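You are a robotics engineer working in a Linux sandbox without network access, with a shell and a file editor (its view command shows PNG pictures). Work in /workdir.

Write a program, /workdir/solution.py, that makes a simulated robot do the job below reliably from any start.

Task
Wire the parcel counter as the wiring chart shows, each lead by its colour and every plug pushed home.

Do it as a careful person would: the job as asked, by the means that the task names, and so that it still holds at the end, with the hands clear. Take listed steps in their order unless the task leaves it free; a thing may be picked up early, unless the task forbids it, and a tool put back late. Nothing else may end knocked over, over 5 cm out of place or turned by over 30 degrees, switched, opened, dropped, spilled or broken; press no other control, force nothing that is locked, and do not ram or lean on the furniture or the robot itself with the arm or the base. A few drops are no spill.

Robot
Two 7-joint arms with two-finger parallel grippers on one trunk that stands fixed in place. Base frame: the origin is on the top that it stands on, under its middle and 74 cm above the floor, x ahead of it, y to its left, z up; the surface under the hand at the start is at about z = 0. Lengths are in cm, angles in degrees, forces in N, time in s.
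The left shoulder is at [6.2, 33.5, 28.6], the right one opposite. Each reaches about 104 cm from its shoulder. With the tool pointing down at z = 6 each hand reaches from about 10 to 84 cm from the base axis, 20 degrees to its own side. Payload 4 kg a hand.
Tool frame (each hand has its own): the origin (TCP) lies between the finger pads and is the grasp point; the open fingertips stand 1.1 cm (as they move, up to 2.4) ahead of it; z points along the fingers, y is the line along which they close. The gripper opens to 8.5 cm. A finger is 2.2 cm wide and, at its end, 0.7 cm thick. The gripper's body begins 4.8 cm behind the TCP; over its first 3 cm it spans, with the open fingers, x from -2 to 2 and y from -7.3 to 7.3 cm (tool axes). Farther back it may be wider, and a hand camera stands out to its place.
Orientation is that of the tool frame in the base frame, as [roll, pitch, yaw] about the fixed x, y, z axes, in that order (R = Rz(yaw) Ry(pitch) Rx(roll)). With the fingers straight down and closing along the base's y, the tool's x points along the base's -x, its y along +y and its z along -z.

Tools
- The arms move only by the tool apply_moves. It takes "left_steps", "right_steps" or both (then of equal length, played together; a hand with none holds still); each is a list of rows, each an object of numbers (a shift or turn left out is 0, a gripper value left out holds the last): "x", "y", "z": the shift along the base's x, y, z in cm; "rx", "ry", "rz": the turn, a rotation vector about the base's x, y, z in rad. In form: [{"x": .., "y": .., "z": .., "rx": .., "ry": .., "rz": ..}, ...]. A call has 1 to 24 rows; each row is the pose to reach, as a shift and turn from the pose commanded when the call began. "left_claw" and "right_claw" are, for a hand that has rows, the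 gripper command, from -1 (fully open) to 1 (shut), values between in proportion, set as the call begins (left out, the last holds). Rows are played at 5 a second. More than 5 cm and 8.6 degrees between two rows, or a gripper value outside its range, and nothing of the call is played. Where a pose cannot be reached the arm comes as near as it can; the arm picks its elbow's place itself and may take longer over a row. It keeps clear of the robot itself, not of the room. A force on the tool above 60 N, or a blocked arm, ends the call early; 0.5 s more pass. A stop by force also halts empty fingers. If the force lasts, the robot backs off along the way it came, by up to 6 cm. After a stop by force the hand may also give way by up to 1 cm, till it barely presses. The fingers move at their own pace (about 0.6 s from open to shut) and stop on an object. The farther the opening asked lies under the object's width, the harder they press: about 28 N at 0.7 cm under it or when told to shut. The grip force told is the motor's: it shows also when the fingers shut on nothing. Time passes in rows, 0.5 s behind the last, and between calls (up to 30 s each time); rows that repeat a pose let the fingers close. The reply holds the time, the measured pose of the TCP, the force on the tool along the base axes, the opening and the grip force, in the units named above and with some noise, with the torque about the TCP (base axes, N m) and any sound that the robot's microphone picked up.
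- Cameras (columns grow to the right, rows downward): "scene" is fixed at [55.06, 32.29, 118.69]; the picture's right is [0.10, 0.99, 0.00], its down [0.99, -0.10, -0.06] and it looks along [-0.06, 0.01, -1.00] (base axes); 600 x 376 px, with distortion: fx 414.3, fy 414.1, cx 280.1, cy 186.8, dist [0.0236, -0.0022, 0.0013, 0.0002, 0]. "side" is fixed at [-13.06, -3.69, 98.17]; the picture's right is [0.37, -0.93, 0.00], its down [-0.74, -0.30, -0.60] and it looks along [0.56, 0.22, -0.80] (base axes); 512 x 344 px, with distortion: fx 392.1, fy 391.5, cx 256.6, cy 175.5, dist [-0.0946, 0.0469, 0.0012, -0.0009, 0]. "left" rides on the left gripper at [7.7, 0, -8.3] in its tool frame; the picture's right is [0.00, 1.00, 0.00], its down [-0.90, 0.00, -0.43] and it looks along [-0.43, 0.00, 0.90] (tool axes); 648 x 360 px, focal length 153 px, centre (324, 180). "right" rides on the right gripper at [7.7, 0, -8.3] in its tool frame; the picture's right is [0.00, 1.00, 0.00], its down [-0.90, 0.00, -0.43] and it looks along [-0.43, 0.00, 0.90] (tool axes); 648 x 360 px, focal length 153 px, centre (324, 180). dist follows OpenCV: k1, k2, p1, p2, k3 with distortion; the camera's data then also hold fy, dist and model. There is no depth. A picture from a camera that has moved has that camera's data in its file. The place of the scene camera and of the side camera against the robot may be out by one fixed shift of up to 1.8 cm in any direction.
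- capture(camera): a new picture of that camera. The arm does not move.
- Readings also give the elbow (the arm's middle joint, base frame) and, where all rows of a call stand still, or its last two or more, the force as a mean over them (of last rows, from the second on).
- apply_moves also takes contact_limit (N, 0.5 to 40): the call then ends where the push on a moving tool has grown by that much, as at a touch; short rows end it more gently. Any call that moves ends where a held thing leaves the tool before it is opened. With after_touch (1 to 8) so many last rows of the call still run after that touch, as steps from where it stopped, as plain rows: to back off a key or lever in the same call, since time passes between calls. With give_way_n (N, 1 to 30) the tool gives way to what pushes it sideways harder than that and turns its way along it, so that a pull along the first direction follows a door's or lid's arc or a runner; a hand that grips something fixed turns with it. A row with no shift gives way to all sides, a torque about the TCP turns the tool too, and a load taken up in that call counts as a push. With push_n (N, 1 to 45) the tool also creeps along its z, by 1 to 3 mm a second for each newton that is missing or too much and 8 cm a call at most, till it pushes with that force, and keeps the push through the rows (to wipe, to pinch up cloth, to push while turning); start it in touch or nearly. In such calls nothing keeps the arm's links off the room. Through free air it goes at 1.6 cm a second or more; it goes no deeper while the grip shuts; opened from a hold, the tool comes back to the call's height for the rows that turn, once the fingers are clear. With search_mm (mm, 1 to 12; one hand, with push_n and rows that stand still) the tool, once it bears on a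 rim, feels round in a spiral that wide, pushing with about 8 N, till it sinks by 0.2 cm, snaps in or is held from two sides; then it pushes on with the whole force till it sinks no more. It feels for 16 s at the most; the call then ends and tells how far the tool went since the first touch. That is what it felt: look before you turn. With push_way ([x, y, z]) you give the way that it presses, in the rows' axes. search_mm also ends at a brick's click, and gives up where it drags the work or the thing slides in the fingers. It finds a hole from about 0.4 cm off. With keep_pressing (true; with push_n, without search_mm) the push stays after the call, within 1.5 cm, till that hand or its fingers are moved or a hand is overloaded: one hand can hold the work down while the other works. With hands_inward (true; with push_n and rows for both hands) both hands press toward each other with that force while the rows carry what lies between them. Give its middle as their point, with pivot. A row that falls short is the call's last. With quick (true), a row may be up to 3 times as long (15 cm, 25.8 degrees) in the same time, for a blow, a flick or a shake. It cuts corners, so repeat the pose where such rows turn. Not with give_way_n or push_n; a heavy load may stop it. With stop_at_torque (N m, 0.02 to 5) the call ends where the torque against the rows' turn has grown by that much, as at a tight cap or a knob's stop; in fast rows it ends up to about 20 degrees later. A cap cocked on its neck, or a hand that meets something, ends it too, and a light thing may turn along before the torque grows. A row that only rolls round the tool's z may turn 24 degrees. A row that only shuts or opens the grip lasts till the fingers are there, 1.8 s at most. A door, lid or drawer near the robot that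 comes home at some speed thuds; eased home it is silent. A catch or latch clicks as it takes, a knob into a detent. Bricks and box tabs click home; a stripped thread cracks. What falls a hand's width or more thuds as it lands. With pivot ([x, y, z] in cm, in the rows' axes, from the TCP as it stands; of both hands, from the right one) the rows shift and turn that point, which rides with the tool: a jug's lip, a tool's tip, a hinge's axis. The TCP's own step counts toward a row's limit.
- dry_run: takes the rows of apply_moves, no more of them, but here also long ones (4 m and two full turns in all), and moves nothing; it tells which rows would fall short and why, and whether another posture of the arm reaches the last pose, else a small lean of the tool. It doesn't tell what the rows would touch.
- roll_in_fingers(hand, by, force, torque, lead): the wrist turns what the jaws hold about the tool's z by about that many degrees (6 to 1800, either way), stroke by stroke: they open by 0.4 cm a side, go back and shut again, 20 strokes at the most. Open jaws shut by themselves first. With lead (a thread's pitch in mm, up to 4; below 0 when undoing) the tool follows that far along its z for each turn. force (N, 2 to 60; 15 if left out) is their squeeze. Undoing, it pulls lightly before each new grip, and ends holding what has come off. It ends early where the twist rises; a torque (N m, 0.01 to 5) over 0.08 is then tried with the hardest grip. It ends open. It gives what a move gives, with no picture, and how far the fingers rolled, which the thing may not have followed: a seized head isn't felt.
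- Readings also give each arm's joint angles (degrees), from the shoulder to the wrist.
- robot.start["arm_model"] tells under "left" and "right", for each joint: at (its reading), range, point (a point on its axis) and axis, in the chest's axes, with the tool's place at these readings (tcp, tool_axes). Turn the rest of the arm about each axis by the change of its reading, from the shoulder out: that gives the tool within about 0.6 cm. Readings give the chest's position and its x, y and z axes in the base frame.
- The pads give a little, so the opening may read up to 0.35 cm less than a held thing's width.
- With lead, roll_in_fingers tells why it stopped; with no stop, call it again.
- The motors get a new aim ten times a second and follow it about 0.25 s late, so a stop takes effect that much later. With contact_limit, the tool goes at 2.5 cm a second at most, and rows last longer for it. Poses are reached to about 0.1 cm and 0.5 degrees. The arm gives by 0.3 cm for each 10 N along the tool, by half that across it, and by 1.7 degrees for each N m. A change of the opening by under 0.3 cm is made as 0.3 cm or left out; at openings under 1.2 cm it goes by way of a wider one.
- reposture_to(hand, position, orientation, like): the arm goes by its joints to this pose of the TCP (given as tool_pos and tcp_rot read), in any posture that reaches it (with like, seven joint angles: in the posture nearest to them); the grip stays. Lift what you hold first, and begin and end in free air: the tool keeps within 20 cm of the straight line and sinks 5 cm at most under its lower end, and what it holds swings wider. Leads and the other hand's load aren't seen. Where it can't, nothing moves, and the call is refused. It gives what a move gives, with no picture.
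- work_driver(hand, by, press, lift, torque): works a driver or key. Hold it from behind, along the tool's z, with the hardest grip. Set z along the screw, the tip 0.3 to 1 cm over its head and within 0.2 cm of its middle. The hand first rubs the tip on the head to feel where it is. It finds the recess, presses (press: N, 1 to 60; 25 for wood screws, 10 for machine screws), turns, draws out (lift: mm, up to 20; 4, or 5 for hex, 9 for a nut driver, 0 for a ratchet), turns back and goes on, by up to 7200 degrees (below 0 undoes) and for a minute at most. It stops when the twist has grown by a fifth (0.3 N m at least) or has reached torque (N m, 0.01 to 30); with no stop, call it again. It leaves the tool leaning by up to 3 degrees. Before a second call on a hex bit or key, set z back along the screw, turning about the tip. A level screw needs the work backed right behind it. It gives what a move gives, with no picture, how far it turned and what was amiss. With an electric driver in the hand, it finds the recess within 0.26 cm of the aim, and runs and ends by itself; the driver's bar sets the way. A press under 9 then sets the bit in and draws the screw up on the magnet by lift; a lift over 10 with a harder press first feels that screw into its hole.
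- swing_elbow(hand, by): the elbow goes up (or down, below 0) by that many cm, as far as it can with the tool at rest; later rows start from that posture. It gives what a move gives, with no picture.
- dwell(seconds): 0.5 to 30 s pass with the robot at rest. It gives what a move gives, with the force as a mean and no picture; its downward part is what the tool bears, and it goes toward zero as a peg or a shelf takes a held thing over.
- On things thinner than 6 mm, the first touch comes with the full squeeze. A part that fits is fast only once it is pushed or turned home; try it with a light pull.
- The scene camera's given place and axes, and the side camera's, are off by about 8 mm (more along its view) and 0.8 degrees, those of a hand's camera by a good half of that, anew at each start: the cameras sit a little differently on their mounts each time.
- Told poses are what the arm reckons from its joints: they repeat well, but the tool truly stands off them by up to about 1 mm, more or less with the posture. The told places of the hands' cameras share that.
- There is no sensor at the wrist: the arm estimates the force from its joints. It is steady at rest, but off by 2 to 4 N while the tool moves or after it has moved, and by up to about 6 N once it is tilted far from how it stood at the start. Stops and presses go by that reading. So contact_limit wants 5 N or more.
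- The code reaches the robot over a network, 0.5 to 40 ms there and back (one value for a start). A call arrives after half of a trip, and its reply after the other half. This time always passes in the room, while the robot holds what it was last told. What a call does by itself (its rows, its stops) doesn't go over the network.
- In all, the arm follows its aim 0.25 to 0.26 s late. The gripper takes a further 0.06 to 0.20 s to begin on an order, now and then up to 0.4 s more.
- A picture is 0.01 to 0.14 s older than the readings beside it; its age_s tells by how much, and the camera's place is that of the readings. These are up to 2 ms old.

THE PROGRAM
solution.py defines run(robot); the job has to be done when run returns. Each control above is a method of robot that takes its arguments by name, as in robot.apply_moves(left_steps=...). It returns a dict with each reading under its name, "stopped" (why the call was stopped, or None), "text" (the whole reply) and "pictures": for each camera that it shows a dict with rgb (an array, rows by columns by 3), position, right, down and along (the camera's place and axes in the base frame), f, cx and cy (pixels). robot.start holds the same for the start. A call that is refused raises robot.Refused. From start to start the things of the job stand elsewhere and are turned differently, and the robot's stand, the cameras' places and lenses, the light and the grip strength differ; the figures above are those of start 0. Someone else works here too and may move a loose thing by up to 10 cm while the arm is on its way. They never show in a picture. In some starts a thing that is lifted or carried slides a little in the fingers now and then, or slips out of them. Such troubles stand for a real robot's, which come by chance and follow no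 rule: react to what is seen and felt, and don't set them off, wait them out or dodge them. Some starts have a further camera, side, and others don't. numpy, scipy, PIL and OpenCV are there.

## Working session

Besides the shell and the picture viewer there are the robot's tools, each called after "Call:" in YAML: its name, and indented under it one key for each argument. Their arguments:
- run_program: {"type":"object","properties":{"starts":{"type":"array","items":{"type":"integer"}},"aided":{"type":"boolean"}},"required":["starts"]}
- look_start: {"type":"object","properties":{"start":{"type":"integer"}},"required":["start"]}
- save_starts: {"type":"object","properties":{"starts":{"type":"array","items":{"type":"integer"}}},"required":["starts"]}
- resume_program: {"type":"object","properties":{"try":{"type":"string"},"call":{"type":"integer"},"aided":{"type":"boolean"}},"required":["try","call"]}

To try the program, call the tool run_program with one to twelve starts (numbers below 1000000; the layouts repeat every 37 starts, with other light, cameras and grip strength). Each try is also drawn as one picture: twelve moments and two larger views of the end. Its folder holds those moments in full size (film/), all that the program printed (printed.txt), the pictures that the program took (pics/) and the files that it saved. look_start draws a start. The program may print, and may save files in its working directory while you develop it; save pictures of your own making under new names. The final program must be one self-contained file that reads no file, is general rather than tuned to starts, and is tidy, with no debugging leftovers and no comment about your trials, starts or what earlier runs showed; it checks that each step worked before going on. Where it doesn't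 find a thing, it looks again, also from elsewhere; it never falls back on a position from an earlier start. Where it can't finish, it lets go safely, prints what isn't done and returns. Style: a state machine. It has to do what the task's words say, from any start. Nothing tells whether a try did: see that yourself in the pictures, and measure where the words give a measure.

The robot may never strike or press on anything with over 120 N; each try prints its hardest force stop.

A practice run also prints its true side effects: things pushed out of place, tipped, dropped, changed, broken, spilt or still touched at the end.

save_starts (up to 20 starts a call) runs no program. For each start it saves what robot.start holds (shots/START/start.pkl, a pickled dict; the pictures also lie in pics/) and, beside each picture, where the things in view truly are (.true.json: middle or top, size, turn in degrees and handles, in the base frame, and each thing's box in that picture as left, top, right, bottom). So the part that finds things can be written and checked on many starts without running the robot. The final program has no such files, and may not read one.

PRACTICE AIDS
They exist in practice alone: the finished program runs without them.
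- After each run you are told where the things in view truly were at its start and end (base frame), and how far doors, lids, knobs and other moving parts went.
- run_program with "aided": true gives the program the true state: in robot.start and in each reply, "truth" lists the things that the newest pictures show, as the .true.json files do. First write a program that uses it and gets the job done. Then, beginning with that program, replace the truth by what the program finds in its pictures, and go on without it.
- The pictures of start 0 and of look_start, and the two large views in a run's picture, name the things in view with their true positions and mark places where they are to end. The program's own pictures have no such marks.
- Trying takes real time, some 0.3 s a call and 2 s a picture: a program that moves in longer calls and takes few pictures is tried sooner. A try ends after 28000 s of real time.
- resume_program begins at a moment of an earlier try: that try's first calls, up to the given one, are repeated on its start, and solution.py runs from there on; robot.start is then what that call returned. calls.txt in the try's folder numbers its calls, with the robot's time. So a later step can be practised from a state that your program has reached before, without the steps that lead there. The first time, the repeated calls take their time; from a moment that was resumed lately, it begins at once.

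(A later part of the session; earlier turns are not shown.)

```bash
cd /workdir && cat src/4_job.py
```

```text
# ---------------------------------------------------------------- handling a plug

def grip_pose(plug_pose, along, tilt, floor):
    """The tool's pose with the pads' middle so far along a plug and their lowest edge at floor."""
    tool = tool_at(0, 0, 0, plug_pose.heading, tilt)
    height = floor - tool.apply(lattice((-PAD_HALF, PAD_HALF), 0, FINGERTIP))[:, 2].min()
    aim = plug_pose.apply((along, 0, 0))
    ahead = (aim[2] - height) / tool.R[2, 2]
    return tool.moved(*(aim - ahead * tool.R[:, 2]))


def hold_of(tool, plug_pose):
    """A plug's pose in the tool's frame once the fingers have centred it and squared it up."""
    seen = tool.inverse() * plug_pose
    return Pose(seen.p * (1, 0, 1), turned("y", np.degrees(np.arctan2(-seen.R[2, 0], seen.R[0, 0]))))


def clearly_apart(view, one, other, across):
    """Whether two poses of a held plug differ by more than the view could be mistaken."""
    middles = [pose.apply((-BODY_LENGTH / 2, 0, 0)) - view.camera.p for pose in (one, other)]
    depths = np.linalg.norm(middles, axis=1)
    return (np.linalg.norm(np.cross(*middles)) / depths[0] > across or abs(depths[0] - depths[1]) > 0.8
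            or np.degrees(np.linalg.norm(one.way_to(other)[1])) > 9)


def in_front_of(socket):
    """The pose of a held plug at which the hand's camera sees the socket over it."""
    return seat_of(socket).moved(x=-socket.kind.nose - 1.5, z=-0.3)


def carry_path(start, goal, turn_side):
    """The poses of a plug from where it lies to its goal; a half turn goes by turn_side."""
    heading = (start.heading - 45 * turn_side + 180) % 360 - 180 + 45 * turn_side
    lifted = start.raised_to(CARRY_HEIGHT)
    drawn_back = lifted.moved(x=min(-6 - lifted.p[0], 0))
    above = goal.moved(x=min(-4 - goal.p[0], 0)).raised_to(CARRY_HEIGHT)
    halfway = level(*(drawn_back.p + above.p) / 2, heading / 2)
    return [lifted, drawn_back, halfway.moved(x=-abs(heading) / 45), above, goal]


def rake_path(plug, spot, tilt, turn):
    """The tool's poses for coming down beyond a plug and drawing it over the desk toward a spot."""
    way = (spot - centre_of(plug))[:2]
    frame = level(*centre_of(plug), np.degrees(np.arctan2(-way[1], -way[0])))
    corners = plug.pose.apply(np.vstack([body_corners(plug.kind), (plug.kind.nose, 0, 0)]))
    beyond = frame.inverse().apply(corners)[:, 0].max() + 1.7 + abs(tilt) / 60
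    start = grip_pose(frame * level(beyond, 0, 0, turn), 0, tilt, 0.3)
    return [start.moved(z=4), start, start.moved(*-frame.R[:, 0] * min(np.linalg.norm(way) + 1, 12))]


def cable_course(end, other_end):
    """Roughly how the first half of a lead runs, seen from above, with its plugs at these poses."""
    t = np.linspace(0, 1, 80)[:, None]
    for bulge in range(2, 40, 2):
        a, b = (pose.apply(lattice(-BODY_LENGTH - BOOT_LENGTH - np.array([0, bulge]), 0, 0))[:, :2]
                for pose in (end, other_end))
        course = (1 - t) ** 3 * a[0] + 3 * t * (1 - t) ** 2 * a[1] + 3 * t ** 2 * (1 - t) * b[1] + t ** 3 * b[0]
        if np.linalg.norm(np.diff(course, axis=0), axis=1).sum() > CABLE_LENGTH:
            break
    return np.vstack([end.p[:2], course[:len(t) // 2]])


def burial(course, plug):
    """How badly a cable on this course would be in the way of gripping a plug, from 0 to 1."""
    return ramp(np.linalg.norm(course - centre_of(plug)[:2], axis=1).min(), 5.5, 1.5) ** 2


def calibration_poses(y, size):
    """Poses that show one part of the desk with the wrist turned about each of its axes."""
    return [tool_at(x, y + size * aside, z, *(size * np.array(angles))) for x, aside, z, *angles in (
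        (-6, 0, 18, 0, 0, 0), (-8, 8, 18, -40, 0, 0), (-6, 3, 21, -10, 0, 22), (-3, 0, 19, 0, 28, 0),
        (-6, -3, 21, 10, 0, -22), (-8, -8, 18, 40, 0, 0), (-12, 0, 18, 0, -15, 0), (-7, 5, 24, 25, 10, 0),
        (-7, -5, 15, -25, 10, 0))]


# ---------------------------------------------------------------- the job

TRIES_PER_SOCKET = 14
MOST_SETBACKS = 50


class Job:
    """The state machine: each state is a method that returns the next state, or None at the end."""

    def __init__(self, robot):
        self.cell = Cell(robot)
        self.arm = self.cell.arms[0]
        self.surveyed = False
        self.wiring = {}            # socket: the colour that the chart gives it
        self.snapped = set()        # sockets into which a plug has been pushed all the way
        self.filled = {}            # of those, the ones whose plug was then seen home: how deep it seemed
        self.unchecked = set()      # sockets that have to be looked at before going on
        self.audited = True         # whether all were looked at since a lead was last handled
        self.tries = Counter()      # by socket or by the name of a step
        self.socket = None          # the socket in work,
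        self.plug = None            # the plug that is meant for it,
        self.views = []             # and the views that showed this plug, the widest first
        self.keep_off = None        # if the plug is only to be set aside: the cable course to keep it off
        self.stroke = []            # the tool's poses for gripping or raking the plug
        self.after_grip = None      # the state that follows a good grip
        self.spot = None            # where to lay the plug if it has to be gripped afresh
        self.hold = None            # the held plug's pose in the tool's frame
        self.hold_seen = None       # and how the camera saw that pose
        self.seat = None            # the plug's pose when home, as seen from close by

    def run(self):
        state = self.locate_counter
        while state:
            try:
                state = state()
            except Trouble as trouble:
                print(f"{state.__name__}: {trouble}")
                self.cell.setbacks += 1
                given_up = self.cell.setbacks > MOST_SETBACKS
                state = None if state == self.finish else self.finish if given_up else self.recover
        missing = [socket.name for socket in SOCKETS if socket not in self.filled]
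        print("Not done, no plug is home in: " + ", ".join(missing) if missing else "Every plug is home.")

    def attempt(self, step):
        """Count an attempt at a step; tells how many came before."""
        self.tries[step] += 1
        return self.tries[step] - 1

    def mate_of(self, socket):
        """The socket at the other end of the same lead."""
        return next(other for other in SOCKETS if other != socket and self.wiring[other] == self.wiring[socket])

    def arm_for(self, *ys):
        """The arm that best reaches these places along the row."""
        def strain(arm):
            x, y, _ = arm.shoulder
            behind_the_row = 100 * (x > -15)
            return max(np.hypot(x + 8, y - place) for place in ys) + behind_the_row - 6 * (arm is self.arm)
        return min(self.cell.arms, key=strain)

    def use(self, arm):
        """Work with this arm from now on; tells whether its camera is calibrated."""
        if arm is not self.arm:
            self.arm.park()
            self.arm = arm
        return arm.calibrated

    def next_step(self):
        if not self.arm.calibrated:
            return self.calibrate_camera
        if not self.surveyed:
            return self.survey_sockets
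        if not self.wiring:
            return self.read_chart
        if self.cell.popped:
            self.unchecked.update(self.filled)
            self.cell.popped = False
        if self.unchecked:
            self.socket = min(self.unchecked, key=lambda socket: abs(socket.y - self.arm.pose.p[1]))
            near = abs(self.socket.y - self.arm.pose.p[1]) < 2
            return self.check_socket if near or self.use(self.arm_for(self.socket.y)) else self.next_step
        return self.choose_plug

    # getting to know the place

    def locate_counter(self):
        pictures = list(self.cell.robot.start["pictures"].values())
        for turn in (40, -80, 0):
            counter = find_counter([View(picture, told_camera(picture)) for picture in pictures])
            if counter:
                self.cell.counter = counter
                self.arm = self.arm_for(SOCKETS[-1].y)
                self.arm.other.park()
                return self.next_step
            for arm in self.cell.arms:
                arm.play(steps_along([arm.pose, arm.pose * level(0, 0, 0, turn)]), contact_limit=10)
            pictures += [self.cell.robot.capture(camera=name)["pictures"][name] for name in ("scene", "left", "right")]
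        print("The counter was not found.")
        return None

    def calibrate_camera(self):
        """Find how this hand's camera truly sits, from views of the desk with the wrist turned."""
        attempt = self.attempt(("calibrate", self.arm.side))
        x, y, _ = self.arm.shoulder
        places = sorted(range(-24, 25, 6), key=lambda place: abs(np.hypot(x + 6, y - place) - 46) + abs(place) / 9)
        choices = [(place, size) for size in (1, 0.7) for place in places[attempt:attempt + 3]]
        plan = self.arm.plan([calibration_poses(*choice) for choice in choices])
        if attempt > 3 or not plan:
            print(f"The {self.arm.side} camera could not be calibrated.")
            return self.finish
        self.arm.begin(plan, FULL_GAP)
        views = []
        for pose in calibration_poses(*choices[plan.option]):
            self.arm.move(pose, rest=2)
            views.append(self.arm.look())
        error = mount_error(views, choices[plan.option][0])
        if error:
            self.arm.mount, self.arm.calibrated = self.arm.mount * error, True
        return self.next_step

    def survey_sockets(self):
        """Look along the devices' fronts and fix the counter's pose by its sockets."""
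        attempt = self.attempt("survey")
        views = []
        for y in np.arange(-26, 27, 10.4) + 2.5 * attempt:
            poses = [tool_at(-7, y, 9 + attempt, 0, tilt) for tilt in (28, 18, 8)]
            if np.linalg.norm((poses[0].p - self.arm.shoulder)[:2]) < 68 and self.arm.visit(poses, FULL_GAP):
                views.append(self.arm.look())
        error = counter_error(views) if views else None
        if error:
            self.cell.counter, self.surveyed = self.cell.counter * error, True
        elif attempt >= 2:
            print("The sockets were not found.")
            return self.finish
        return self.next_step

    def read_chart(self):
        own_side = np.sign(self.arm.shoulder[1])
        for x, y, z in ((9, 4, 36), (12, 0, 32), (6, 10, 32), (12, -4, 38)):
            if self.arm.visit([tool_at(x, own_side * y, z, 0, tilt) for tilt in (45, 35)], FULL_GAP):
                self.wiring = chart_colours(self.arm.look())
                if self.wiring:
                    return self.next_step
        print("The chart could not be read.")
        return self.finish

    # picking a plug

    def choose_plug(self):
        """Look over the desk and pick the plug that is best taken next."""
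        wanted = [socket for socket in SOCKETS if socket not in self.filled and self.tries[socket] < TRIES_PER_SOCKET]
        if not wanted:
            return self.audit
        y = min(wanted[-1].y + 12, np.mean([wanted[-1].y, self.mate_of(wanted[-1]).y]) + 6)
        if not self.use(self.arm_for(y)):
            return self.next_step
        for count, (x, aside, z) in enumerate(((-8, 0, 20), (-8, 14, 20), (-8, -14, 20), (-16, 0, 28), (-5, 0, 14))):
            poses = [tool_at(x, np.clip(y + aside, -28, 28) * part, z, 0, tilt)
                     for part in (1, 0.7, 0.4) for tilt in (0, 15)]
            if self.arm.visit(poses, 3):
                self.views = [self.arm.look()]
                if self.pick_from(self.match_plugs(wanted), wanted, whole_leads=count < 3):
                    ready = self.use(self.arm_for(self.plug.pose.p[1], self.socket.y))
                    return self.inspect_plug if ready else self.next_step
        print(f"No loose {self.wiring[wanted[-1]]} plug was found for {wanted[-1].name}.")
        self.tries[wanted[-1]] += TRIES_PER_SOCKET // 3
        self.unchecked |= {wanted[-1], self.mate_of(wanted[-1])}
        return self.next_step

    def match_plugs(self, wanted):
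        """The loose plugs in view, by the sockets that they are meant for."""
        plugs = {}
        for colour in dict.fromkeys(self.wiring[socket] for socket in wanted):
            free = [socket for socket in SOCKETS if self.wiring[socket] == colour and socket not in self.filled]
            ends = loose_plugs(self.views[0], colour, free[0].kind, self.filled)[:len(free)]
            if len(ends) == 1:
                free.sort(key=lambda socket: abs(socket.y - ends[0].pose.p[1]))
            leftward = sum(end.pose.R[:, 1] for end in ends) + np.array([0, 1, 0])
            plugs.update(zip(free, sorted(ends, key=lambda end: -centre_of(end) @ leftward)))
        return plugs

    def pick_from(self, plugs, wanted, whole_leads):
        """Pick the plug whose cable harms the others least, or one that is in its way; tells if there is one."""
        view, choices = self.views[0], []
        for socket, plug in plugs.items():
            mate = self.mate_of(socket)
            if socket not in wanted or whole_leads and mate not in plugs and mate not in self.filled:
                continue
            course = cable_course(seat_of(socket), plugs[mate].pose if mate in plugs else seat_of(mate))
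            harm = {other: max(burial(course, victim), 0.6 * (other != mate and rests_on(view, victim, plug.colour)))
                    for other, victim in plugs.items() if other != socket}
            out_of_sight = max(abs(socket.y - view.camera.p[1]) - 19, 0)
            cost = (6 * sum(harm.values()) + out_of_sight + 0.5 * (mate in plugs) + min(self.tries[socket], 4) / 2
                    - plug.pose.p[0] / 12 + socket.y / 15)
            choices.append((cost, socket, course, harm))
        if not choices:
            return False
        _, self.socket, course, harm = min(choices, key=lambda choice: choice[0])
        self.keep_off = None
        for other in sorted(harm, key=harm.get, reverse=True):
            if harm[other] > 0.45 and not self.attempt(("set aside", other)):
                self.socket, self.keep_off = other, course
                break
        self.plug = plugs[self.socket]
        return True

    def inspect_plug(self):
        """Look at the chosen plug from close by."""
        plug = self.plug
        self.attempt(self.socket)
        x, y, _ = centre_of(plug)
        poses = [tool_at(min(x, -4), y, 0, heading, tilt, roll) * Pose((0, 0, -back))
                 for heading in (plug.pose.heading, 0) for roll in (0, 15, -15, 30, -30)
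                 for tilt in (0, 15, -12, 30) for back in (8, 13)]
        if not self.arm.visit([pose for pose in poses if hand_is_clear(pose)], plug.kind.width + JAW_PLAY):
            raise Trouble(f"the {plug.colour} plug is out of reach")
        view = self.arm.look()
        self.views.append(view)
        sightings = loose_plugs(view, plug.colour, plug.kind, self.filled)
        for seen in sightings + [plug_lying_at(view, plug.colour, plug.kind, centre_of(plug))]:
            if seen.fit > 0.3 and np.linalg.norm(centre_of(seen) - centre_of(plug)) < 1.8:
                self.plug = seen
                return self.plan_grip
        print(f"The {plug.colour} plug is no longer where it was seen.")
        return self.choose_plug

    def plan_grip(self):
        """Find a grip that takes the plug to its socket, or else a way to get it to a better place."""
        plug = self.plug
        anywhere = (-1.6, -2.4, -0.8, -3.1, 0.0)
        cables = cable_heights(self.views, plug, {*dict(GRIPS), *anywhere})
        floors = {along: 0.45 if height else 0.2 for along, height in cables.items()}
        failures = self.tries["grip", self.socket]
        if self.lies_under_loose_lead() and not self.attempt(("put off", self.socket)):
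            self.tries[self.socket] += 2
            return self.choose_plug
        spots = self.free_spots(nearby=cables[anywhere[0]] > 0.8)
        self.spot = level(*spots[0]).moved(x=BODY_LENGTH / 2)
        grips = [grip_pose(plug.pose, along, tilt, floors[along]) for along, tilt in GRIPS
                 if cables[along] < 0.8 or self.tries["shift", self.socket] >= 2]
        if self.keep_off is None and failures < 2 and self.go_to_grip(grips, self.path_to_socket, self.carry_plug):
            return self.grip_plug
        grips = [grip_pose(plug.pose, along + tilt / 45, tilt, floors[along])
                 for along in sorted(anywhere, key=lambda along: min(np.ceil(cables[along]), 2))
                 for tilt in (0, 15, -15, 30, -30)]
        if failures < 3 and self.go_to_grip(grips, self.path_to_desk, self.shift_plug):
            return self.grip_plug
        self.tries["grip", self.socket] = 0
        spots = spots[self.tries["rake"] % 5 * 6:][:120:4]
        for turns in ((0, 20, -20), (90, -90, 60, -60)):
            if self.go_over([rake_path(plug, *way) for way in product(spots, (0, 15, 26, 35), turns)]):
                return self.rake_plug
        raise Trouble(f"no way was found to take the {plug.colour} plug")

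    def lies_under_loose_lead(self):
        loose = {self.wiring[socket] for socket in SOCKETS if socket not in self.filled} - {self.plug.colour}
        return bool(loose) and max(cable_heights(self.views, self.plug, [GRIPS[0][0]], loose).values()) > 0.8

    def free_spots(self, nearby):
        """Places on bare desk for the plug, near itself or near its socket; the best first."""
        view, middle, cell = self.views[0], centre_of(self.plug), 0.25
        target = middle if nearby else np.array([-9, self.socket.y, 0])
        grid = lattice(np.arange(-28, -2, cell), target[1] + np.arange(-20, 20, cell), middle[2])
        taken = (view.rectify(cv2.dilate(view.leads(), None), grid) > 1) | (view.rectify(view.unhidden(), grid) < 1)
        from_plug = np.linalg.norm(grid - middle, axis=2)
        bare = np.pad(~taken | (from_plug < 2), 1).astype(np.uint8)
        room = cell * cv2.distanceTransform(bare, cv2.DIST_L2, 5)[1:-1, 1:-1]
        reach = np.linalg.norm((grid - self.arm.shoulder)[..., :2], axis=2)
        tether = np.linalg.norm(grid - seat_of(self.mate_of(self.socket)).p, axis=2)
        from_trunk = np.linalg.norm(self.cell.counter.apply(grid), axis=2)
        excess = np.maximum([reach - 68, 28 - reach, tether - 27, 17 - from_trunk, grid[..., 0] + 7, 3 - from_plug],
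                            0).sum(0)
        if self.keep_off is not None:
            excess += np.maximum(4.5 - np.linalg.norm(grid[..., None, :2] - self.keep_off, axis=3).min(2), 0)
        merit = np.minimum(room, 3.5) - np.linalg.norm(grid - target, axis=2) / (5 if nearby else 10) - excess
        return grid[::4, ::4].reshape(-1, 3)[np.argsort(-merit[::4, ::4].ravel())]

    def path_to_socket(self, start):
        return self.path_to(start, in_front_of(self.socket)) + [seat_of(self.socket)]

    def path_to_desk(self, start):
        return self.path_to(start, self.spot)

    def path_to(self, start, goal):
        return carry_path(start, goal, np.sign(self.socket.y - self.mate_of(self.socket).y))

    def go_to_grip(self, grips, path_from, then):
        """Go over the first of these grips with which the plug can follow its path; tells if there is one."""
        self.after_grip = then
        holds = [hold_of(grip, self.plug.pose) for grip in grips]
        return self.go_over([[grip.moved(z=4), grip] + [pose * hold.inverse() for pose in path_from(grip * hold)]
                             for grip, hold in zip(grips, holds)])

    def go_over(self, strokes):
        """Go to where the first stroke that the arm can follow begins; tells whether there is one."""
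        strokes = [stroke for stroke in strokes if all(map(hand_is_clear, stroke))]
        plan = self.arm.plan(strokes)
        if plan:
            self.stroke, self.audited = strokes[plan.option], False
            self.arm.begin(plan)
        return bool(plan)

    def rake_plug(self):
        """Draw the plug over the desk to where it can be gripped."""
        self.attempt("rake")
        self.arm.set_gap(0.8)
        self.arm.move(self.stroke[1], stride=0.5, contact_limit=9)
        self.arm.move(self.stroke[2], stride=0.7, contact_limit=9)
        self.arm.move(self.stroke[2].moved(z=5), stride=1.5)
        self.tries["rake"] = 0
        return self.next_step

    def grip_plug(self):
        plug = self.plug
        self.attempt(("grip", self.socket))
        self.arm.move(self.stroke[1], stride=0.5, contact_limit=9)
        self.arm.set_gap(0)
        if not self.arm.holds_something:
            raise Trouble(f"the fingers missed the {plug.colour} plug")
        self.hold = hold_of(self.arm.pose, plug.pose)
        if self.after_grip != self.shift_plug:
            view = self.arm.look()
            seen = plug_in_hand(view, plug, view.tool * self.hold)
            too_wide = self.arm.gap - plug.kind.width
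            if seen.fit < 0.3 or not -0.12 < too_wide < (0.6 if plug.kind.round else 0.12):
                raise Trouble(f"the {plug.colour} plug sits badly in the fingers (opening {self.arm.gap} cm)")
            self.hold_seen = view.tool.inverse() * seen.pose
            if seen.fit > 0.65 and clearly_apart(view, view.tool * self.hold, seen.pose, 0.3):
                self.hold = hold_of(view.tool, seen.pose)
        self.tries["grip", self.socket] = self.tries["push"] = 0
        return self.after_grip

    def take_along(self, poses, stride=2.0, **options):
        """Move the held plug through these poses of its own."""
        self.arm.move(*[pose * self.hold.inverse() for pose in poses], stride=stride, **options)
        if not self.arm.holds_something:
            raise Trouble("the plug slipped out of the fingers")

    def shift_plug(self):
        """Take the held plug to where it can be gripped properly."""
        self.attempt(("shift", self.socket))
        self.unchecked.discard(self.socket)
        self.take_along(self.path_to_desk(self.arm.pose * self.hold)[:-1])
        return self.lay_down

    def lay_down(self):
        """Lower the held plug to the desk."""
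        tool = self.arm.pose
        lowest = min(tool.apply(HAND)[:, 2].min(), (tool * self.hold).apply(body_corners(self.plug.kind))[:, 2].min())
        self.hold = None
        self.arm.play(steps_along([tool, tool.moved(z=min(0.15 - lowest, 0))], 0.6)[:24], contact_limit=6)
        return self.let_go

    def let_go(self):
        self.hold = None
        self.arm.set_gap(self.socket.kind.width + JAW_PLAY)
        tool = self.arm.pose
        clear = tool.moved(z=2) * Pose((0, 0, -3.5))
        self.arm.move(tool.moved(z=2), clear, stride=1.5, rest=1)
        return self.next_step

    # plugging it in

    def carry_plug(self):
        self.take_along(self.path_to_socket(self.arm.pose * self.hold)[:-1], rest=1)
        return self.aim_plug

    def aim_plug(self):
        """See how the plug now sits in the fingers and where exactly the socket is, and line them up."""
        plug, socket, view = self.plug, self.socket, self.arm.look()
        expected = view.tool * self.hold_seen
        seen = plug_in_hand(view, plug, expected)
        if seen.fit < 0.3:
            return self.shift_plug
        if clearly_apart(view, expected, seen.pose, 0.12 if seen.fit > 0.65 else 0.25):
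            slide = expected.inverse() * seen.pose
            self.hold, self.hold_seen = self.hold * slide, self.hold_seen * slide
        point, score = SocketMatch(view, socket, 0.8).best_near(seat_of(socket).p, 0.5)
        self.seat = seat_of(socket)
        if score > 0.5:
            self.seat = self.seat.moved(y=point[1] - socket.y)
            self.hold = self.hold.moved(y=(view.tool.inverse() * seen.pose).p[1] - self.hold.p[1])
        if not hand_is_clear(self.seat.moved(x=-0.1) * self.hold.inverse()):
            return self.shift_plug
        self.unchecked.add(socket)
        self.take_along([self.seat.moved(x=-plug.kind.nose - back) for back in (1.1, 0.5)], 0.4)
        return self.push_plug

    def push_plug(self):
        """Push straight in, harder each time; if that has failed, let the tool feel for the socket."""
        if self.attempt("push") == 0:
            aim = self.cell.counter.inverse() * self.arm.aim
            lag = 0.7 * (aim.p - self.arm.pose.p)
            home = (self.seat * self.hold.inverse()).moved(*lag)
            aims = [aim.moved(*lag)] + [home.moved(x=depth) for depth in (0.7, 1.3, 1.9)]
            for start, end in zip(aims, aims[1:]):
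                force_left = float(PUSH_FORCE - ARM_STIFFNESS * max(start.p[0] - self.arm.pose.p[0], 0))
                if force_left < 5:
                    break
                self.arm.play(steps_along([start, end], 0.2), contact_limit=force_left)
                if self.cell.heard("snap", "click") or self.cell.readings["stopped"] or not self.arm.holds_something:
                    break
        else:
            self.arm.play([self.arm.pose] * 4, push_n=PUSH_FORCE, search_mm=4,
                          push_way=self.cell.counter.R[:, 0].tolist())
        if self.cell.heard("snap", "click"):
            self.snapped.add(self.socket)
            return self.let_go
        print(f"No snap at {self.socket.name}.")
        entered = (self.arm.pose * self.hold).p[0] > 0.5 - self.plug.kind.nose
        return self.let_go if entered or not self.arm.holds_something else self.draw_back

    def draw_back(self):
        """Draw a plug that has not found its socket back, to try again."""
        front = in_front_of(self.socket) * self.hold.inverse()
        self.arm.play([self.arm.pose] * 2)
        self.arm.play(steps_along([self.arm.pose, front], 0.25) + [front], contact_limit=10)
        if self.cell.readings["stopped"] or not self.arm.holds_something:
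            return self.let_go
        return self.aim_plug if self.tries["push"] < 2 else self.shift_plug

    def check_socket(self):
        """See whether the socket has its plug, and whether that is home."""
        socket, self.plug = self.socket, None
        first_depth = self.filled.pop(socket, None)
        least_depth = -HOME_WITHIN if first_depth is None else min(first_depth, 0.05) - STAYS_WITHIN
        pushed_enough = socket in self.snapped or self.tries["push again", socket] >= 2
        for x, z in ((-1.5, 10.5), (-4, 9)):
            poses = [tool_at(x - tilt / 20, socket.y, z, 0, tilt) for tilt in (8, 0, 20, 36)]
            there = np.linalg.norm(self.arm.pose.p - poses[0].p) < 2
            if there or self.arm.visit(poses, socket.kind.width + JAW_PLAY):
                plug = self.plug = plug_in_socket(self.arm.look(), self.wiring[socket], socket) or self.plug
                if plug and pushed_enough and plug.pose.p[0] > least_depth and abs(plug.pose.heading) < 5:
                    self.filled[socket] = plug.pose.p[0] if first_depth is None else first_depth
                    break
        self.unchecked.discard(socket)
        if socket in self.filled:
            return self.next_step
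        print(f"The plug of {socket.name} is not home.")
        self.snapped.discard(socket)
        if not self.plug:
            self.tries["push again", socket] = 0
        return self.grip_in_socket if self.plug and self.attempt(socket) < TRIES_PER_SOCKET else self.next_step

    def grip_in_socket(self):
        """Go to take hold of a plug that hangs in its socket, to push it home."""
        self.attempt(("push again", self.socket))
        self.unchecked.add(self.socket)
        self.seat = seat_of(self.socket)
        self.spot = level(-7, self.socket.y, self.plug.kind.height / 2)
        grips = [grip_pose(self.plug.pose, along, tilt, SOCKET_HEIGHT - 0.8) for along, tilt in GRIPS]
        if not self.go_to_grip(grips, lambda start: [self.seat], self.push_plug):
            raise Trouble(f"no grip was found for the plug in {self.socket.name}")
        return self.grip_plug

    # ending, well or not

    def audit(self):
        """With all leads laid, see once more that each plug is still home."""
        if self.audited:
            return self.finish
        self.unchecked, self.audited = set(self.filled), True
        return self.next_step

    def recover(self):
        """After trouble: put down what is held, get clear and go on."""
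        if self.hold and self.arm.holds_something:
            return self.lay_down
        return self.let_go if self.hold or self.socket and self.arm.pose.p[2] < 7 else self.next_step

    def finish(self):
        if self.hold:
            self.lay_down()
            self.let_go()
        self.arm.visit([self.arm.pose.moved(x=-3).raised_to(18)] + self.arm.free_air_near(self.arm.pose))
        return None


def run(robot):
    Job(robot).run()
```

```bash
cd /workdir && cat src/2_vision.py
```

```text
# ---------------------------------------------------------------- pictures

def chroma(rgb):
    """Red against green and yellow against blue, as shares of the brightness."""
    r, g, b = np.moveaxis(np.asarray(rgb, np.float32) + 4, -1, 0)
    return np.stack([r - g, (r + g) / 2 - b], -1) / (r + g + b)[..., None]


def told_camera(picture):
    axes = np.column_stack([picture["right"], picture["down"], picture["along"]])
    return Pose(picture["position"], Rotation.from_matrix(axes).as_matrix())


def values_at(image, pixels):
    return map_coordinates(image, [pixels[..., 1], pixels[..., 0]], order=1)


class View:
    """A picture with its camera's pose and, for a hand's camera, the tool's pose and opening."""

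    def __init__(self, picture, camera, tool=None, gap=FULL_GAP):
        self.rgb = np.asarray(picture["rgb"], np.float32)
        self.camera, self.tool, self.gap = camera, tool, gap
        self.focal = np.array([picture["f"], picture.get("fy", picture["f"])])
        self.centre = np.array([picture["cx"], picture["cy"]]) - 0.5
        self.distortion = picture.get("dist")
        self.shares = {}

    def project(self, points):
        local = (np.asarray(points, float) - self.camera.p) @ self.camera.R
        flat = local[..., :2] / np.maximum(local[..., 2:], 1e-3)
        if self.distortion is not None:
            r2 = np.minimum((flat ** 2).sum(-1, keepdims=True), 1.5)
            flat = flat * (1 + self.distortion[0] * r2 + self.distortion[1] * r2 ** 2)
        return flat * self.focal + self.centre

    def sight_lines(self, points):
        """Unit directions to the points, in the camera's axes."""
        local = (points - self.camera.p) @ self.camera.R
        return local / np.linalg.norm(local, axis=-1, keepdims=True)

    def rectify(self, image, grid):
        """What the image shows at a two-dimensional grid of points."""
        pixels = np.clip(self.project(grid), -9, 9999).astype(np.float32)
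        return cv2.remap(np.asarray(image, np.float32), pixels, None, cv2.INTER_LINEAR)

    def blank(self, image, corners):
        """Set to 0 what the convex body with these corners covers in the image."""
        pixels = np.clip(self.project(corners.reshape(-1, 3)), -9999, 9999).round().astype(np.int32)
        cv2.fillConvexPoly(image, cv2.convexHull(pixels), 0)

    def unhidden(self, margin=0.3):
        """1 where the picture shows the room and 0 where it shows the gripper."""
        mask = np.ones(self.rgb.shape[:2], np.float32)
        if self.tool is None:
            return mask
        half, tip = self.gap / 2, FINGERTIP - 1.3 * (self.gap / FULL_GAP) ** 2
        parts = [lattice((-2.2, 2.2 + margin), (-7.5, 7.5), (-4.6 + margin, -7.5))]
        for side in (1, -1):
            xs = (-PAD_HALF - margin, PAD_HALF + margin)
            inner = side * (half - margin)
            parts.append(lattice(xs, (inner, side * (half + 1.0 + margin)), (tip + margin, tip - 4)))
            parts.append(lattice(np.multiply(xs, 1.4), (inner, side * (half + 3.5)), (tip - 3.8, -7)))
        for corners in parts:
            self.blank(mask, self.tool.apply(corners))
        return mask

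    def share(self, colour):
        """For each pixel, how much of this colour it has rather than any other, from 0 to 1."""
        if not self.shares:
            some = self.rgb[::3, ::3].reshape(-1, 3)
            red, yellow = chroma(some).T
            desk = some[(yellow > 0.1) & (red > 0) & (red < 0.25)]
            gain = WOOD / np.maximum(np.median(desk, 0), 1) if len(desk) > 200 else np.ones(3)
            tints = chroma(cv2.GaussianBlur(self.rgb, (0, 0), 0.6) * gain)
            for name, tint in TINTS.items():
                ways = [(other, np.subtract(tint, other)) for other in TINTS.values() if other != tint]
                parts = [(tints - other) @ (way / (way @ way)) for other, way in ways]
                self.shares[name] = np.clip(np.min(parts, 0), 0, 1).astype(np.float32)
        return self.shares[colour]

    def leads(self, colours=LEAD_TINTS):
        """Over 1 where the picture shows a lead of one of these colours."""
        return np.max([self.share(colour) / CABLE_SHARES[colour] for colour in colours], 0)

    def hidden_by_others(self, colour):
        """1 on and right beside the leads that do not have this colour."""
        return cv2.dilate((self.leads(set(LEAD_TINTS) - {colour}) > 1.4).astype(np.float32), np.ones((5, 5)))


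# ---------------------------------------------------------------- finding the counter

def shade_maps(rgb):
    """How well each pixel passes for wood, or for a white, grey or black casing."""
    r, g, b = np.moveaxis(cv2.GaussianBlur(rgb, (0, 0), 1) + 2, -1, 0)
    warmth, redness, light = np.log(r / b), np.log(r / g), np.log(r + g + b)
    wood = ramp(warmth, 0.25, 0.5) * ramp(redness, 0, 0.12) * ramp(redness, 0.7, 0.5)
    light -= np.median(light[wood > 0.5] if (wood > 0.5).any() else light)
    plain = ramp(warmth, 0.35, 0.15)
    return {"wood": wood, "white": plain * ramp(light, 0.1, 0.5), "black": plain * ramp(light, -0.2, -0.6),
            "grey": plain * ramp(light, -0.7, -0.4) * ramp(light, 0.6, 0.3)}


def find_counter(views):
    """The counter's rough pose in the views' frame, by its pattern of shades; None if unclear."""
    span = np.arange(-150, 151)
    shades = [shade_maps(view.rgb) for view in views]
    masks = [view.unhidden() for view in views]
    plans = {}
    for shade, height in {patch[:2] for patch in DEVICES + BARE_DESK}:
        grid = lattice(span, span, height)
        votes = sum(view.rectify(maps[shade] * mask, grid) for view, maps, mask in zip(views, shades, masks))
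        voters = sum(view.rectify(mask, grid) for view, mask in zip(views, masks))
        plans[shade, height] = (votes + 0.05) / (voters + 0.3)
    weights = np.array([1.0] * len(DEVICES) + [0.5] * len(BARE_DESK))
    found = []
    for heading in range(-180, 180, 2):
        grid = level(0, 0, 0, heading).apply(lattice(span, span, 0))
        cells = (grid[..., 1::-1] - span[0]).astype(np.float32)
        rotated = {key: cv2.remap(plan, cells, None, cv2.INTER_LINEAR) for key, plan in plans.items()}
        score = 0
        for (shade, height, x0, x1, y0, y1), weight in zip(DEVICES + BARE_DESK, weights / weights.sum()):
            mean = cv2.blur(rotated[shade, height], (y1 - y0 + 1, x1 - x0 + 1), anchor=(0, 0))
            score = score + weight * np.log(np.roll(mean, (-x0, -y0), (0, 1)) + 0.05)
        found.append((np.exp(score.max()), heading, grid.reshape(-1, 3)[score.argmax()]))
    best, heading, place = max(found, key=lambda entry: entry[0])
    rival = max(score for score, other, _ in found if abs((other - heading + 180) % 360 - 180) > 25)
    return level(*place, heading) if best > max(0.5, 1.15 * rival) else None


def matched_sight_lines(views, y):
    """Spots of the desk and the devices' tops found in two views: [(i, j, lines in i, lines in j)]."""
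    cell, patch, matches = 0.1, (21, 21), []
    for height, near, far in ((0.3, -30, 0), (5.7, -2, 14)):
        grid = lattice(np.arange(near, far, cell), np.arange(y - 32, y + 32, cell), height)
        images, masks = [], []
        for view in views:
            seen = (view.rectify(view.unhidden(1.2), grid) > 0.99).astype(np.float32)
            light = view.rectify(np.log(view.rgb.mean(2) + 8), grid)
            around = cv2.GaussianBlur(light * seen, (0, 0), 5) / (cv2.GaussianBlur(seen, (0, 0), 5) + 1e-3)
            detail = (cv2.GaussianBlur(light, (0, 0), 1) - around) * seen
            images.append(np.clip(128 + 150 * detail, 0, 255).astype(np.uint8))
            masks.append(cv2.erode(seen.astype(np.uint8), np.ones((25, 25)), borderValue=0))
        for i in range(1, len(views)):
            spots = cv2.goodFeaturesToTrack(images[i], 120, 0.03, 10, mask=masks[i], blockSize=11)
            for j in range(0 if spots is None else i):
                twins, tracked, _ = cv2.calcOpticalFlowPyrLK(images[i], images[j], spots, None,
                                                             winSize=patch, maxLevel=2)
                usable = (tracked[:, 0] > 0) & (values_at(masks[j], twins[:, 0]) > 0)
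                pairs = [(a, b) for a, b in zip(spots[usable, 0].tolist(), twins[usable, 0].tolist())
                         if cv2.matchTemplate(cv2.getRectSubPix(images[i], patch, a),
                                              cv2.getRectSubPix(images[j], patch, b),
                                              cv2.TM_CCOEFF_NORMED)[0, 0] > 0.9]
                if pairs:
                    points = grid[0, 0] + cell * np.array(pairs) @ [[0, 1, 0], [1, 0, 0]]
                    matches.append((i, j, views[i].sight_lines(points[:, 0]), views[j].sight_lines(points[:, 1])))
    return matches


def mount_error(views, y):
    """The shift and turn of a hand's camera that makes its views agree; None if they tell too little."""
    matches = matched_sight_lines(views, y)
    if not matches:
        return None

    def misses(numbers):
        cameras = [view.camera * small_pose(numbers) for view in views]
        parts = []
        for i, j, lines_i, lines_j in matches:
            a, b = lines_i @ cameras[i].R.T, lines_j @ cameras[j].R.T
            base = cameras[j].p - cameras[i].p
            across_a, across_b = np.cross(base, a), np.cross(base, b)
            parts.append((across_a * b).sum(1) / np.sqrt((across_a ** 2 + across_b ** 2).sum(1) + 1e-6))
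        return views[0].focal[0] * np.concatenate(parts)

    numbers = np.zeros(6)
    for tolerance in (3, 1, 0.3):
        numbers = least_squares(misses, numbers, loss="cauchy", f_scale=tolerance,
                                x_scale=[1, 1, 1, 0.03, 0.03, 0.03]).x
    agreeing = np.abs(misses(numbers)) < 0.7
    sound = agreeing.sum() > 120 and agreeing.mean() > 0.6 and np.linalg.norm(numbers[:3]) < 2.5
    return small_pose(numbers) if sound else None


class SocketMatch:
    """How much the devices' front looks like one socket, in one view, around its expected place."""
    CELL = 0.05

    def __init__(self, view, socket, reach):
        self.view, self.socket = view, socket
        width, height = socket.kind.hole
        half_y, half_z = round((width / 2 + 0.35) / self.CELL), round((height / 2 + 0.3) / self.CELL)
        y, z = np.mgrid[-half_y:half_y + 1, -half_z:half_z + 1] * self.CELL
        outside = (np.hypot(y, z) - width / 2 if socket.kind.round
                   else np.maximum(abs(y) - width / 2, abs(z) - height / 2))
        pattern = -1 / (1 + np.exp(outside / 0.04))
        if socket.rimmed:
            pattern = 0.45 * pattern + np.exp(-0.5 * ((outside - 0.06) / 0.075) ** 2)
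        self.cells = round(reach / self.CELL)
        grid = seat_of(socket).p + self.CELL * lattice(0, np.arange(-self.cells - half_y, self.cells + half_y + 1),
                                                       np.arange(-self.cells - half_z, self.cells + half_z + 1))
        front = view.rectify(np.sqrt(view.rgb.mean(2)), grid)
        seen = view.rectify(view.unhidden(), grid)[half_y:-half_y, half_z:-half_z]
        self.scores = cv2.matchTemplate(front, pattern.astype(np.float32), cv2.TM_CCOEFF_NORMED) * seen

    def at(self, points):
        """The score of the socket being at each of these points."""
        eye = self.view.camera.p
        on_front = eye + (points - eye) * (eye[0] / (eye[0] - points[..., :1]))
        cells = (on_front - seat_of(self.socket).p) / self.CELL + self.cells
        return values_at(self.scores, cells[..., :0:-1])

    def best_near(self, point, reach):
        """The best matching point that lies beside, over or under this one, and its score."""
        span = np.arange(-reach, reach, 0.02)
        points = point + lattice(0, span, span).reshape(-1, 3)
        scores = self.at(points)
        close = np.linalg.norm(points - points[scores.argmax()], axis=1) < 0.25
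        weights = close * np.maximum(scores - 0.85 * scores.max(), 1e-9)
        return weights @ points / weights.sum(), scores.max()


def counter_error(views):
    """The counter's true pose in the frame of its rough one, from its sockets; None if too few show."""
    matches = [SocketMatch(view, socket, 6) for view in views for socket in SOCKETS
               if abs(view.camera.p[1] - socket.y) < 14]
    middle = np.array([0, np.mean([match.socket.y for match in matches]), 0])
    shifts = lattice(np.arange(-3.5, 3.5, 0.07), np.arange(-3.5, 3.5, 0.07), 0).reshape(-1, 3)

    def placed(numbers):
        return level(*(middle + numbers[:3]), numbers[3]) * Pose(-middle)

    def best_at(heading):
        frame = placed(np.array([0, 0, 0, heading]))
        total = sum(match.at(frame.apply(seat_of(match.socket).p) + shifts) for match in matches)
        return total.max(), np.append(shifts[total.argmax()], heading)

    numbers = max(map(best_at, np.arange(-6, 6, 0.2)), key=lambda entry: entry[0])[1]
    sightings = []
    for match in matches:
        point, score = match.best_near(placed(numbers).apply(seat_of(match.socket).p), 0.35)
        if score > 0.55:
            sightings.append((match.view, match.socket, match.view.project(point)))
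    if len({socket for _, socket, _ in sightings}) < 5:
        return None

    def misses(guess):
        frame = placed(guess)
        return np.append([view.project(frame.apply(seat_of(socket).p)) - pixel
                          for view, socket, pixel in sightings], 3 * guess[2])

    fit = least_squares(misses, numbers, loss="soft_l1", f_scale=0.4)
    return placed(fit.x * (1, 1, 0, 1)) if np.median(np.abs(fit.fun)) < 0.7 else None


def chart_colours(view):
    """The lead colour of each socket, read off the chart's row of plugs; None if it can't be read."""
    colours = list(LEAD_TINTS)
    grid = lattice(30, np.arange(40, -40, -0.1), np.arange(5, 50, 0.2))
    shares = np.array([view.rectify(view.share(colour), grid).T for colour in colours])
    readings = Counter()
    for line in np.moveaxis(shares, 1, 0):
        edges = np.flatnonzero(np.diff(line.max(0) > 0.45, prepend=False, append=False))
        marks = tuple(colours[(line[:, a:b] ** 2).sum(1).argmax()]
                      for a, b in zip(edges[::2], edges[1::2]) if b - a > 3)
        leads = Counter((colour, socket.kind) for colour, socket in zip(marks, SOCKETS))
        if len(marks) == len(SOCKETS) and len(set(marks)) == len(leads) and set(leads.values()) == {2}:
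            readings[marks] += 1
    if not readings or max(readings.values()) < 3:
        return None
    return dict(zip(SOCKETS, max(readings, key=readings.get)))


# ---------------------------------------------------------------- finding plugs

Plug = namedtuple("Plug", "colour kind pose fit")

# How far a plug may be from its guessed pose: along its own axes (cm) and about them (rad).
ON_DESK = (1, 1, 0.003, 0.003, 0.003, 0.5)
IN_HAND = (0.5, 0.1, 0.5, 0.003, 0.1, 0.003)
IN_SOCKET = (0.5, 0.2, 0.01, 0.003, 0.01, 0.05)


def body_corners(kind):
    """Points whose convex hull is a plug's body."""
    if kind.round:
        around = np.linspace(0, 2 * np.pi, 24, endpoint=False)
        rings = ((0, 0.41), (-0.15, 0.5), (0.2 - BODY_LENGTH, 0.5), (-BODY_LENGTH, 0.39))
        return np.array([(x, kind.width * r * np.cos(a), kind.width * r * np.sin(a))
                         for x, r in rings for a in around])
    half = np.array([BODY_LENGTH, kind.width, kind.height]) / 2
    return np.array([(half - bevel) * signs for signs in product((1, -1), repeat=3)
                     for bevel in 0.07 * (1 - np.eye(3))]) - (half[0], 0, 0)


def outline(view, kind, pose):
    """Points on a plug body's outline (in its frame), off its boot, with their normals in the picture."""
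    corners = body_corners(kind)
    pixels = view.project(pose.apply(corners))
    hull = cv2.convexHull(pixels.astype(np.float32), returnPoints=False)[:, 0]
    points, normals = [], []
    for a, b in zip(hull, np.roll(hull, -1)):
        side = pixels[b] - pixels[a]
        count = min(round(np.linalg.norm(side)), 60)
        for part in (np.arange(count) + 0.5) / max(count, 1):
            points.append(corners[a] + part * (corners[b] - corners[a]))
            normals.append((side[1], -side[0]) / np.linalg.norm(side))
    points, normals = np.reshape(points, (-1, 3)), np.reshape(normals, (-1, 2))
    boot = pose.apply(lattice(-BODY_LENGTH - np.linspace(0, 1.4, 12), 0, 0))
    scale = view.focal[0] / max((boot[0] - view.camera.p) @ view.camera.R[:, 2], 1)
    to_boot = np.linalg.norm(view.project(pose.apply(points))[:, None] - view.project(boot), axis=2).min(1)
    keep = to_boot > 0.36 * scale + 1.5
    return points[keep], normals[keep]


def colour_edges(view, colour, pixels, normals, reach, exact):
    """Where the colour ends along each normal, and whether it ends within reach at all."""
    along = np.arange(-reach, reach + 0.01, 0.25)
    lines = pixels[:, None] + along[:, None] * normals[:, None]
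    cover = values_at(view.share(colour), lines)
    if exact:
        ends_here = (cover[:, :4].mean(1) > 0.5) & (cover[:, -4:].mean(1) < 0.5)
        hues = np.stack([values_at(view.rgb[..., channel], lines) for channel in range(3)], -1)
        hues -= hues.mean(-1, keepdims=True)
        hues -= hues[:, -4:].mean(1, keepdims=True)
        inside = hues[:, :4].mean(1, keepdims=True)
        cover = ends_here[:, None] * (hues * inside).sum(-1) / ((inside ** 2).sum(-1) + 1e-6)
    falls = (cover[:, :-1] >= 0.5) & (cover[:, 1:] < 0.5)
    index = np.where(falls, np.abs(along[:-1]), np.inf).argmin(1)
    before, after = (cover[np.arange(len(index)), index + step] for step in (0, 1))
    offsets = along[index] + 0.25 * (before - 0.5) / np.maximum(before - after, 1e-6)
    shaded_rim = 0.2
    return pixels + (offsets[:, None] + shaded_rim) * normals, falls.any(1)


def fit_plug(view, colour, kind, guess, freedom):
    """The plug near the guessed pose whose outline fits the picture; its fit is the share that does."""
    middle = Pose((-BODY_LENGTH / 2, 0, 0))
    numbers, fit, hidden = np.zeros(6), 0.0, view.hidden_by_others(colour)

    def posed(values):
        return guess * middle * small_pose(values) * middle.inverse()

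    for reach, exact in ((7, False), (4, False), (2.5, True), (2.5, True)):
        points, normals = outline(view, kind, posed(numbers))
        pixels = view.project(posed(numbers).apply(points))
        edges, found = colour_edges(view, colour, pixels, normals, reach, exact)
        visible = values_at(hidden, pixels) < 0.5
        found &= visible
        if found.sum() < 8:
            return Plug(colour, kind, guess, 0.0)

        def misses(values):
            miss = ((view.project(posed(values).apply(points)) - edges) * normals).sum(1)[found] * 6 / reach
            return np.append(np.sign(miss) * np.sqrt(np.log1p(miss ** 2)), values / freedom)

        result = least_squares(misses, numbers, x_scale=np.minimum(freedom, 0.2), ftol=1e-4)
        numbers, fit = result.x, (np.abs(result.fun[:-6]) < 1.2).sum() / max(visible.sum(), 0.7 * len(found))
    return Plug(colour, kind, posed(numbers), fit)


def plug_lying_at(view, colour, kind, place):
    """The plug that lies on the desk about this place, whichever way it points."""
    share = view.share(colour)
    middle = np.array([BODY_LENGTH / 2, 0, 0])
    core = 0.8 * (body_corners(kind)[::4 if kind.round else 3] + middle)
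    places = lattice(*(value + np.arange(-0.9, 1, 0.3) for value in place[:2]), kind.height / 2).reshape(-1, 3)
    headings = np.arange(0, 180, 7.5)
    soft = cv2.GaussianBlur(share, (0, 0), 1.2)
    filled = np.array([values_at(soft, view.project(places[:, None] + level(0, 0, 0, heading).apply(core))).mean(1)
                       for heading in headings])
    turn, spot = np.unravel_index(filled.argmax(), filled.shape)
    plug = fit_plug(view, colour, kind, level(*places[spot], headings[turn]) * Pose(middle), ON_DESK)
    metal = view.share("plain")
    nose = lattice(np.linspace(0.3, 0.9, 5), (-0.12, 0.12), 0)
    tails = np.array([level(0.8, 0, -0.1, bend).apply(lattice(np.linspace(-0.4, 2.2, 12), 0, 0))
                      for bend in range(-45, 46, 9)])

    def nosiness(end):
        cable = values_at(share, view.project(end.apply(tails))).mean(1).max()
        return values_at(metal, view.project(end.apply(nose))).mean() - 2 * cable

    nose_end = max((plug.pose, plug.pose * level(-BODY_LENGTH, 0, 0, 180)), key=nosiness)
    return fit_plug(view, colour, kind, nose_end, ON_DESK)


def loose_plugs(view, colour, kind, filled_sockets):
    """The plugs of this colour that lie on the desk, the best fitting first."""
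    cell = 0.15
    share = view.share(colour) * view.unhidden()
    for socket in filled_sockets:
        view.blank(share, seat_of(socket).apply(lattice((0.6, -3.4), (-1.1, 1.1), (-0.9, 0.9))))
    x, y, height = view.camera.p
    grid = lattice(np.arange(x - 20, 0, cell), y + np.arange(-1.3, 1.3, cell / height) * height, kind.height / 2)
    own = (view.rectify(share, grid) > 0.5).astype(np.float32)
    solid = cv2.GaussianBlur(np.maximum(own, 0.4 * view.rectify(view.hidden_by_others(colour), grid)), (0, 0), 0.55 / cell)
    plugs = []
    for _ in range(6):
        if solid.max() < 0.6:
            break
        place = grid.reshape(-1, 3)[solid.argmax()]
        solid[np.linalg.norm(grid - place, axis=2) < 1.7] = 0
        plug = plug_lying_at(view, colour, kind, place)
        on_desk = plug.pose.apply((kind.nose, 0, 0))[0] < 0.6
        new = all(np.linalg.norm(centre_of(plug) - centre_of(other)) > 1.2 for other in plugs)
        if plug.fit > 0.5 and on_desk and new:
            plugs.append(plug)
    return sorted(plugs, key=lambda plug: -plug.fit)


def plug_in_hand(view, plug, expected):
    """The held plug as seen near its expected pose, also if it has tipped between the fingers."""
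    guesses = [expected * Pose((-BODY_LENGTH / 2, 0, 0), turned("y", tip)) * Pose((BODY_LENGTH / 2, 0, 0))
               for tip in (0, 20, -20)]
    straight, *tipped = (fit_plug(view, plug.colour, plug.kind, guess, IN_HAND) for guess in guesses)
    return max(straight, *tipped, key=lambda one: one.fit + 0.2 * (one is straight))


def plug_in_socket(view, colour, socket):
    """The plug that is wholly or partly in this socket, or None."""
    guesses = [seat_of(socket).moved(x=-out) for out in (0, socket.kind.nose - 0.2)]
    plug = max((fit_plug(view, colour, socket.kind, guess, IN_SOCKET) for guess in guesses), key=lambda one: one.fit)
    return plug if plug.fit > 0.5 and -socket.kind.nose - 0.7 < plug.pose.p[0] < 0.8 else None


def centre_of(plug):
    return plug.pose.apply((-BODY_LENGTH / 2, 0, 0))


def rests_on(view, plug, colour):
    """Whether a plug lies on or against a cable of this colour, rather than under it or apart from it."""
    def most_within(margin):
        across = np.linspace(-1, 1, 12) * (plug.kind.width / 2 + margin)
        patch = lattice(np.linspace(-BODY_LENGTH - 2 * margin, -0.3, 20), across, 0)
        return values_at(view.leads([colour]), view.project(plug.pose.apply(patch))).max()
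    return most_within(0.7) > 1.2 > most_within(-0.3)


def cable_heights(views, plug, places, colours=LEAD_TINTS):
    """For each place along a plug, the height of a cable that is in the fingers' way there; 0 if none is.

    The last view has to show the cable, and no other view may show that there is none.
    """
    heights = np.arange(0.2, 3.5, 0.3)
    lengthwise = np.arange(min(places) - 1.2, max(places) + 1.21, 0.1)
    half = plug.kind.width / 2 + 1.25
    cells = level(*plug.pose.p[:2], 0, plug.pose.heading).apply(lattice(lengthwise, np.arange(-half, half, 0.1), heights))
    boot = lattice((-BODY_LENGTH, -BODY_LENGTH - 2), (-0.4, 0.4), (-0.3, 0.3))
    nose = lattice((0, plug.kind.nose), *np.outer(plug.kind.hole, (-0.5, 0.5)))
    taken = True
    for view in views:
        known = view.unhidden()
        for part in (body_corners(plug.kind), boot, nose):
            view.blank(known, plug.pose.apply(part))
        pixels = view.project(cells)
        seen = values_at(cv2.erode(known, np.ones((5, 5))), pixels) > 0.9
        taken = taken & ((values_at(view.leads(colours), pixels) > 1) | ~seen)
    counts = {place: (taken & seen)[np.abs(lengthwise - place) < 1.2].sum((0, 1)) for place in places}
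    return {place: heights[count >= 0.7 * count.max()].mean() if count.max() > 10 else 0.0
            for place, count in counts.items()}
```

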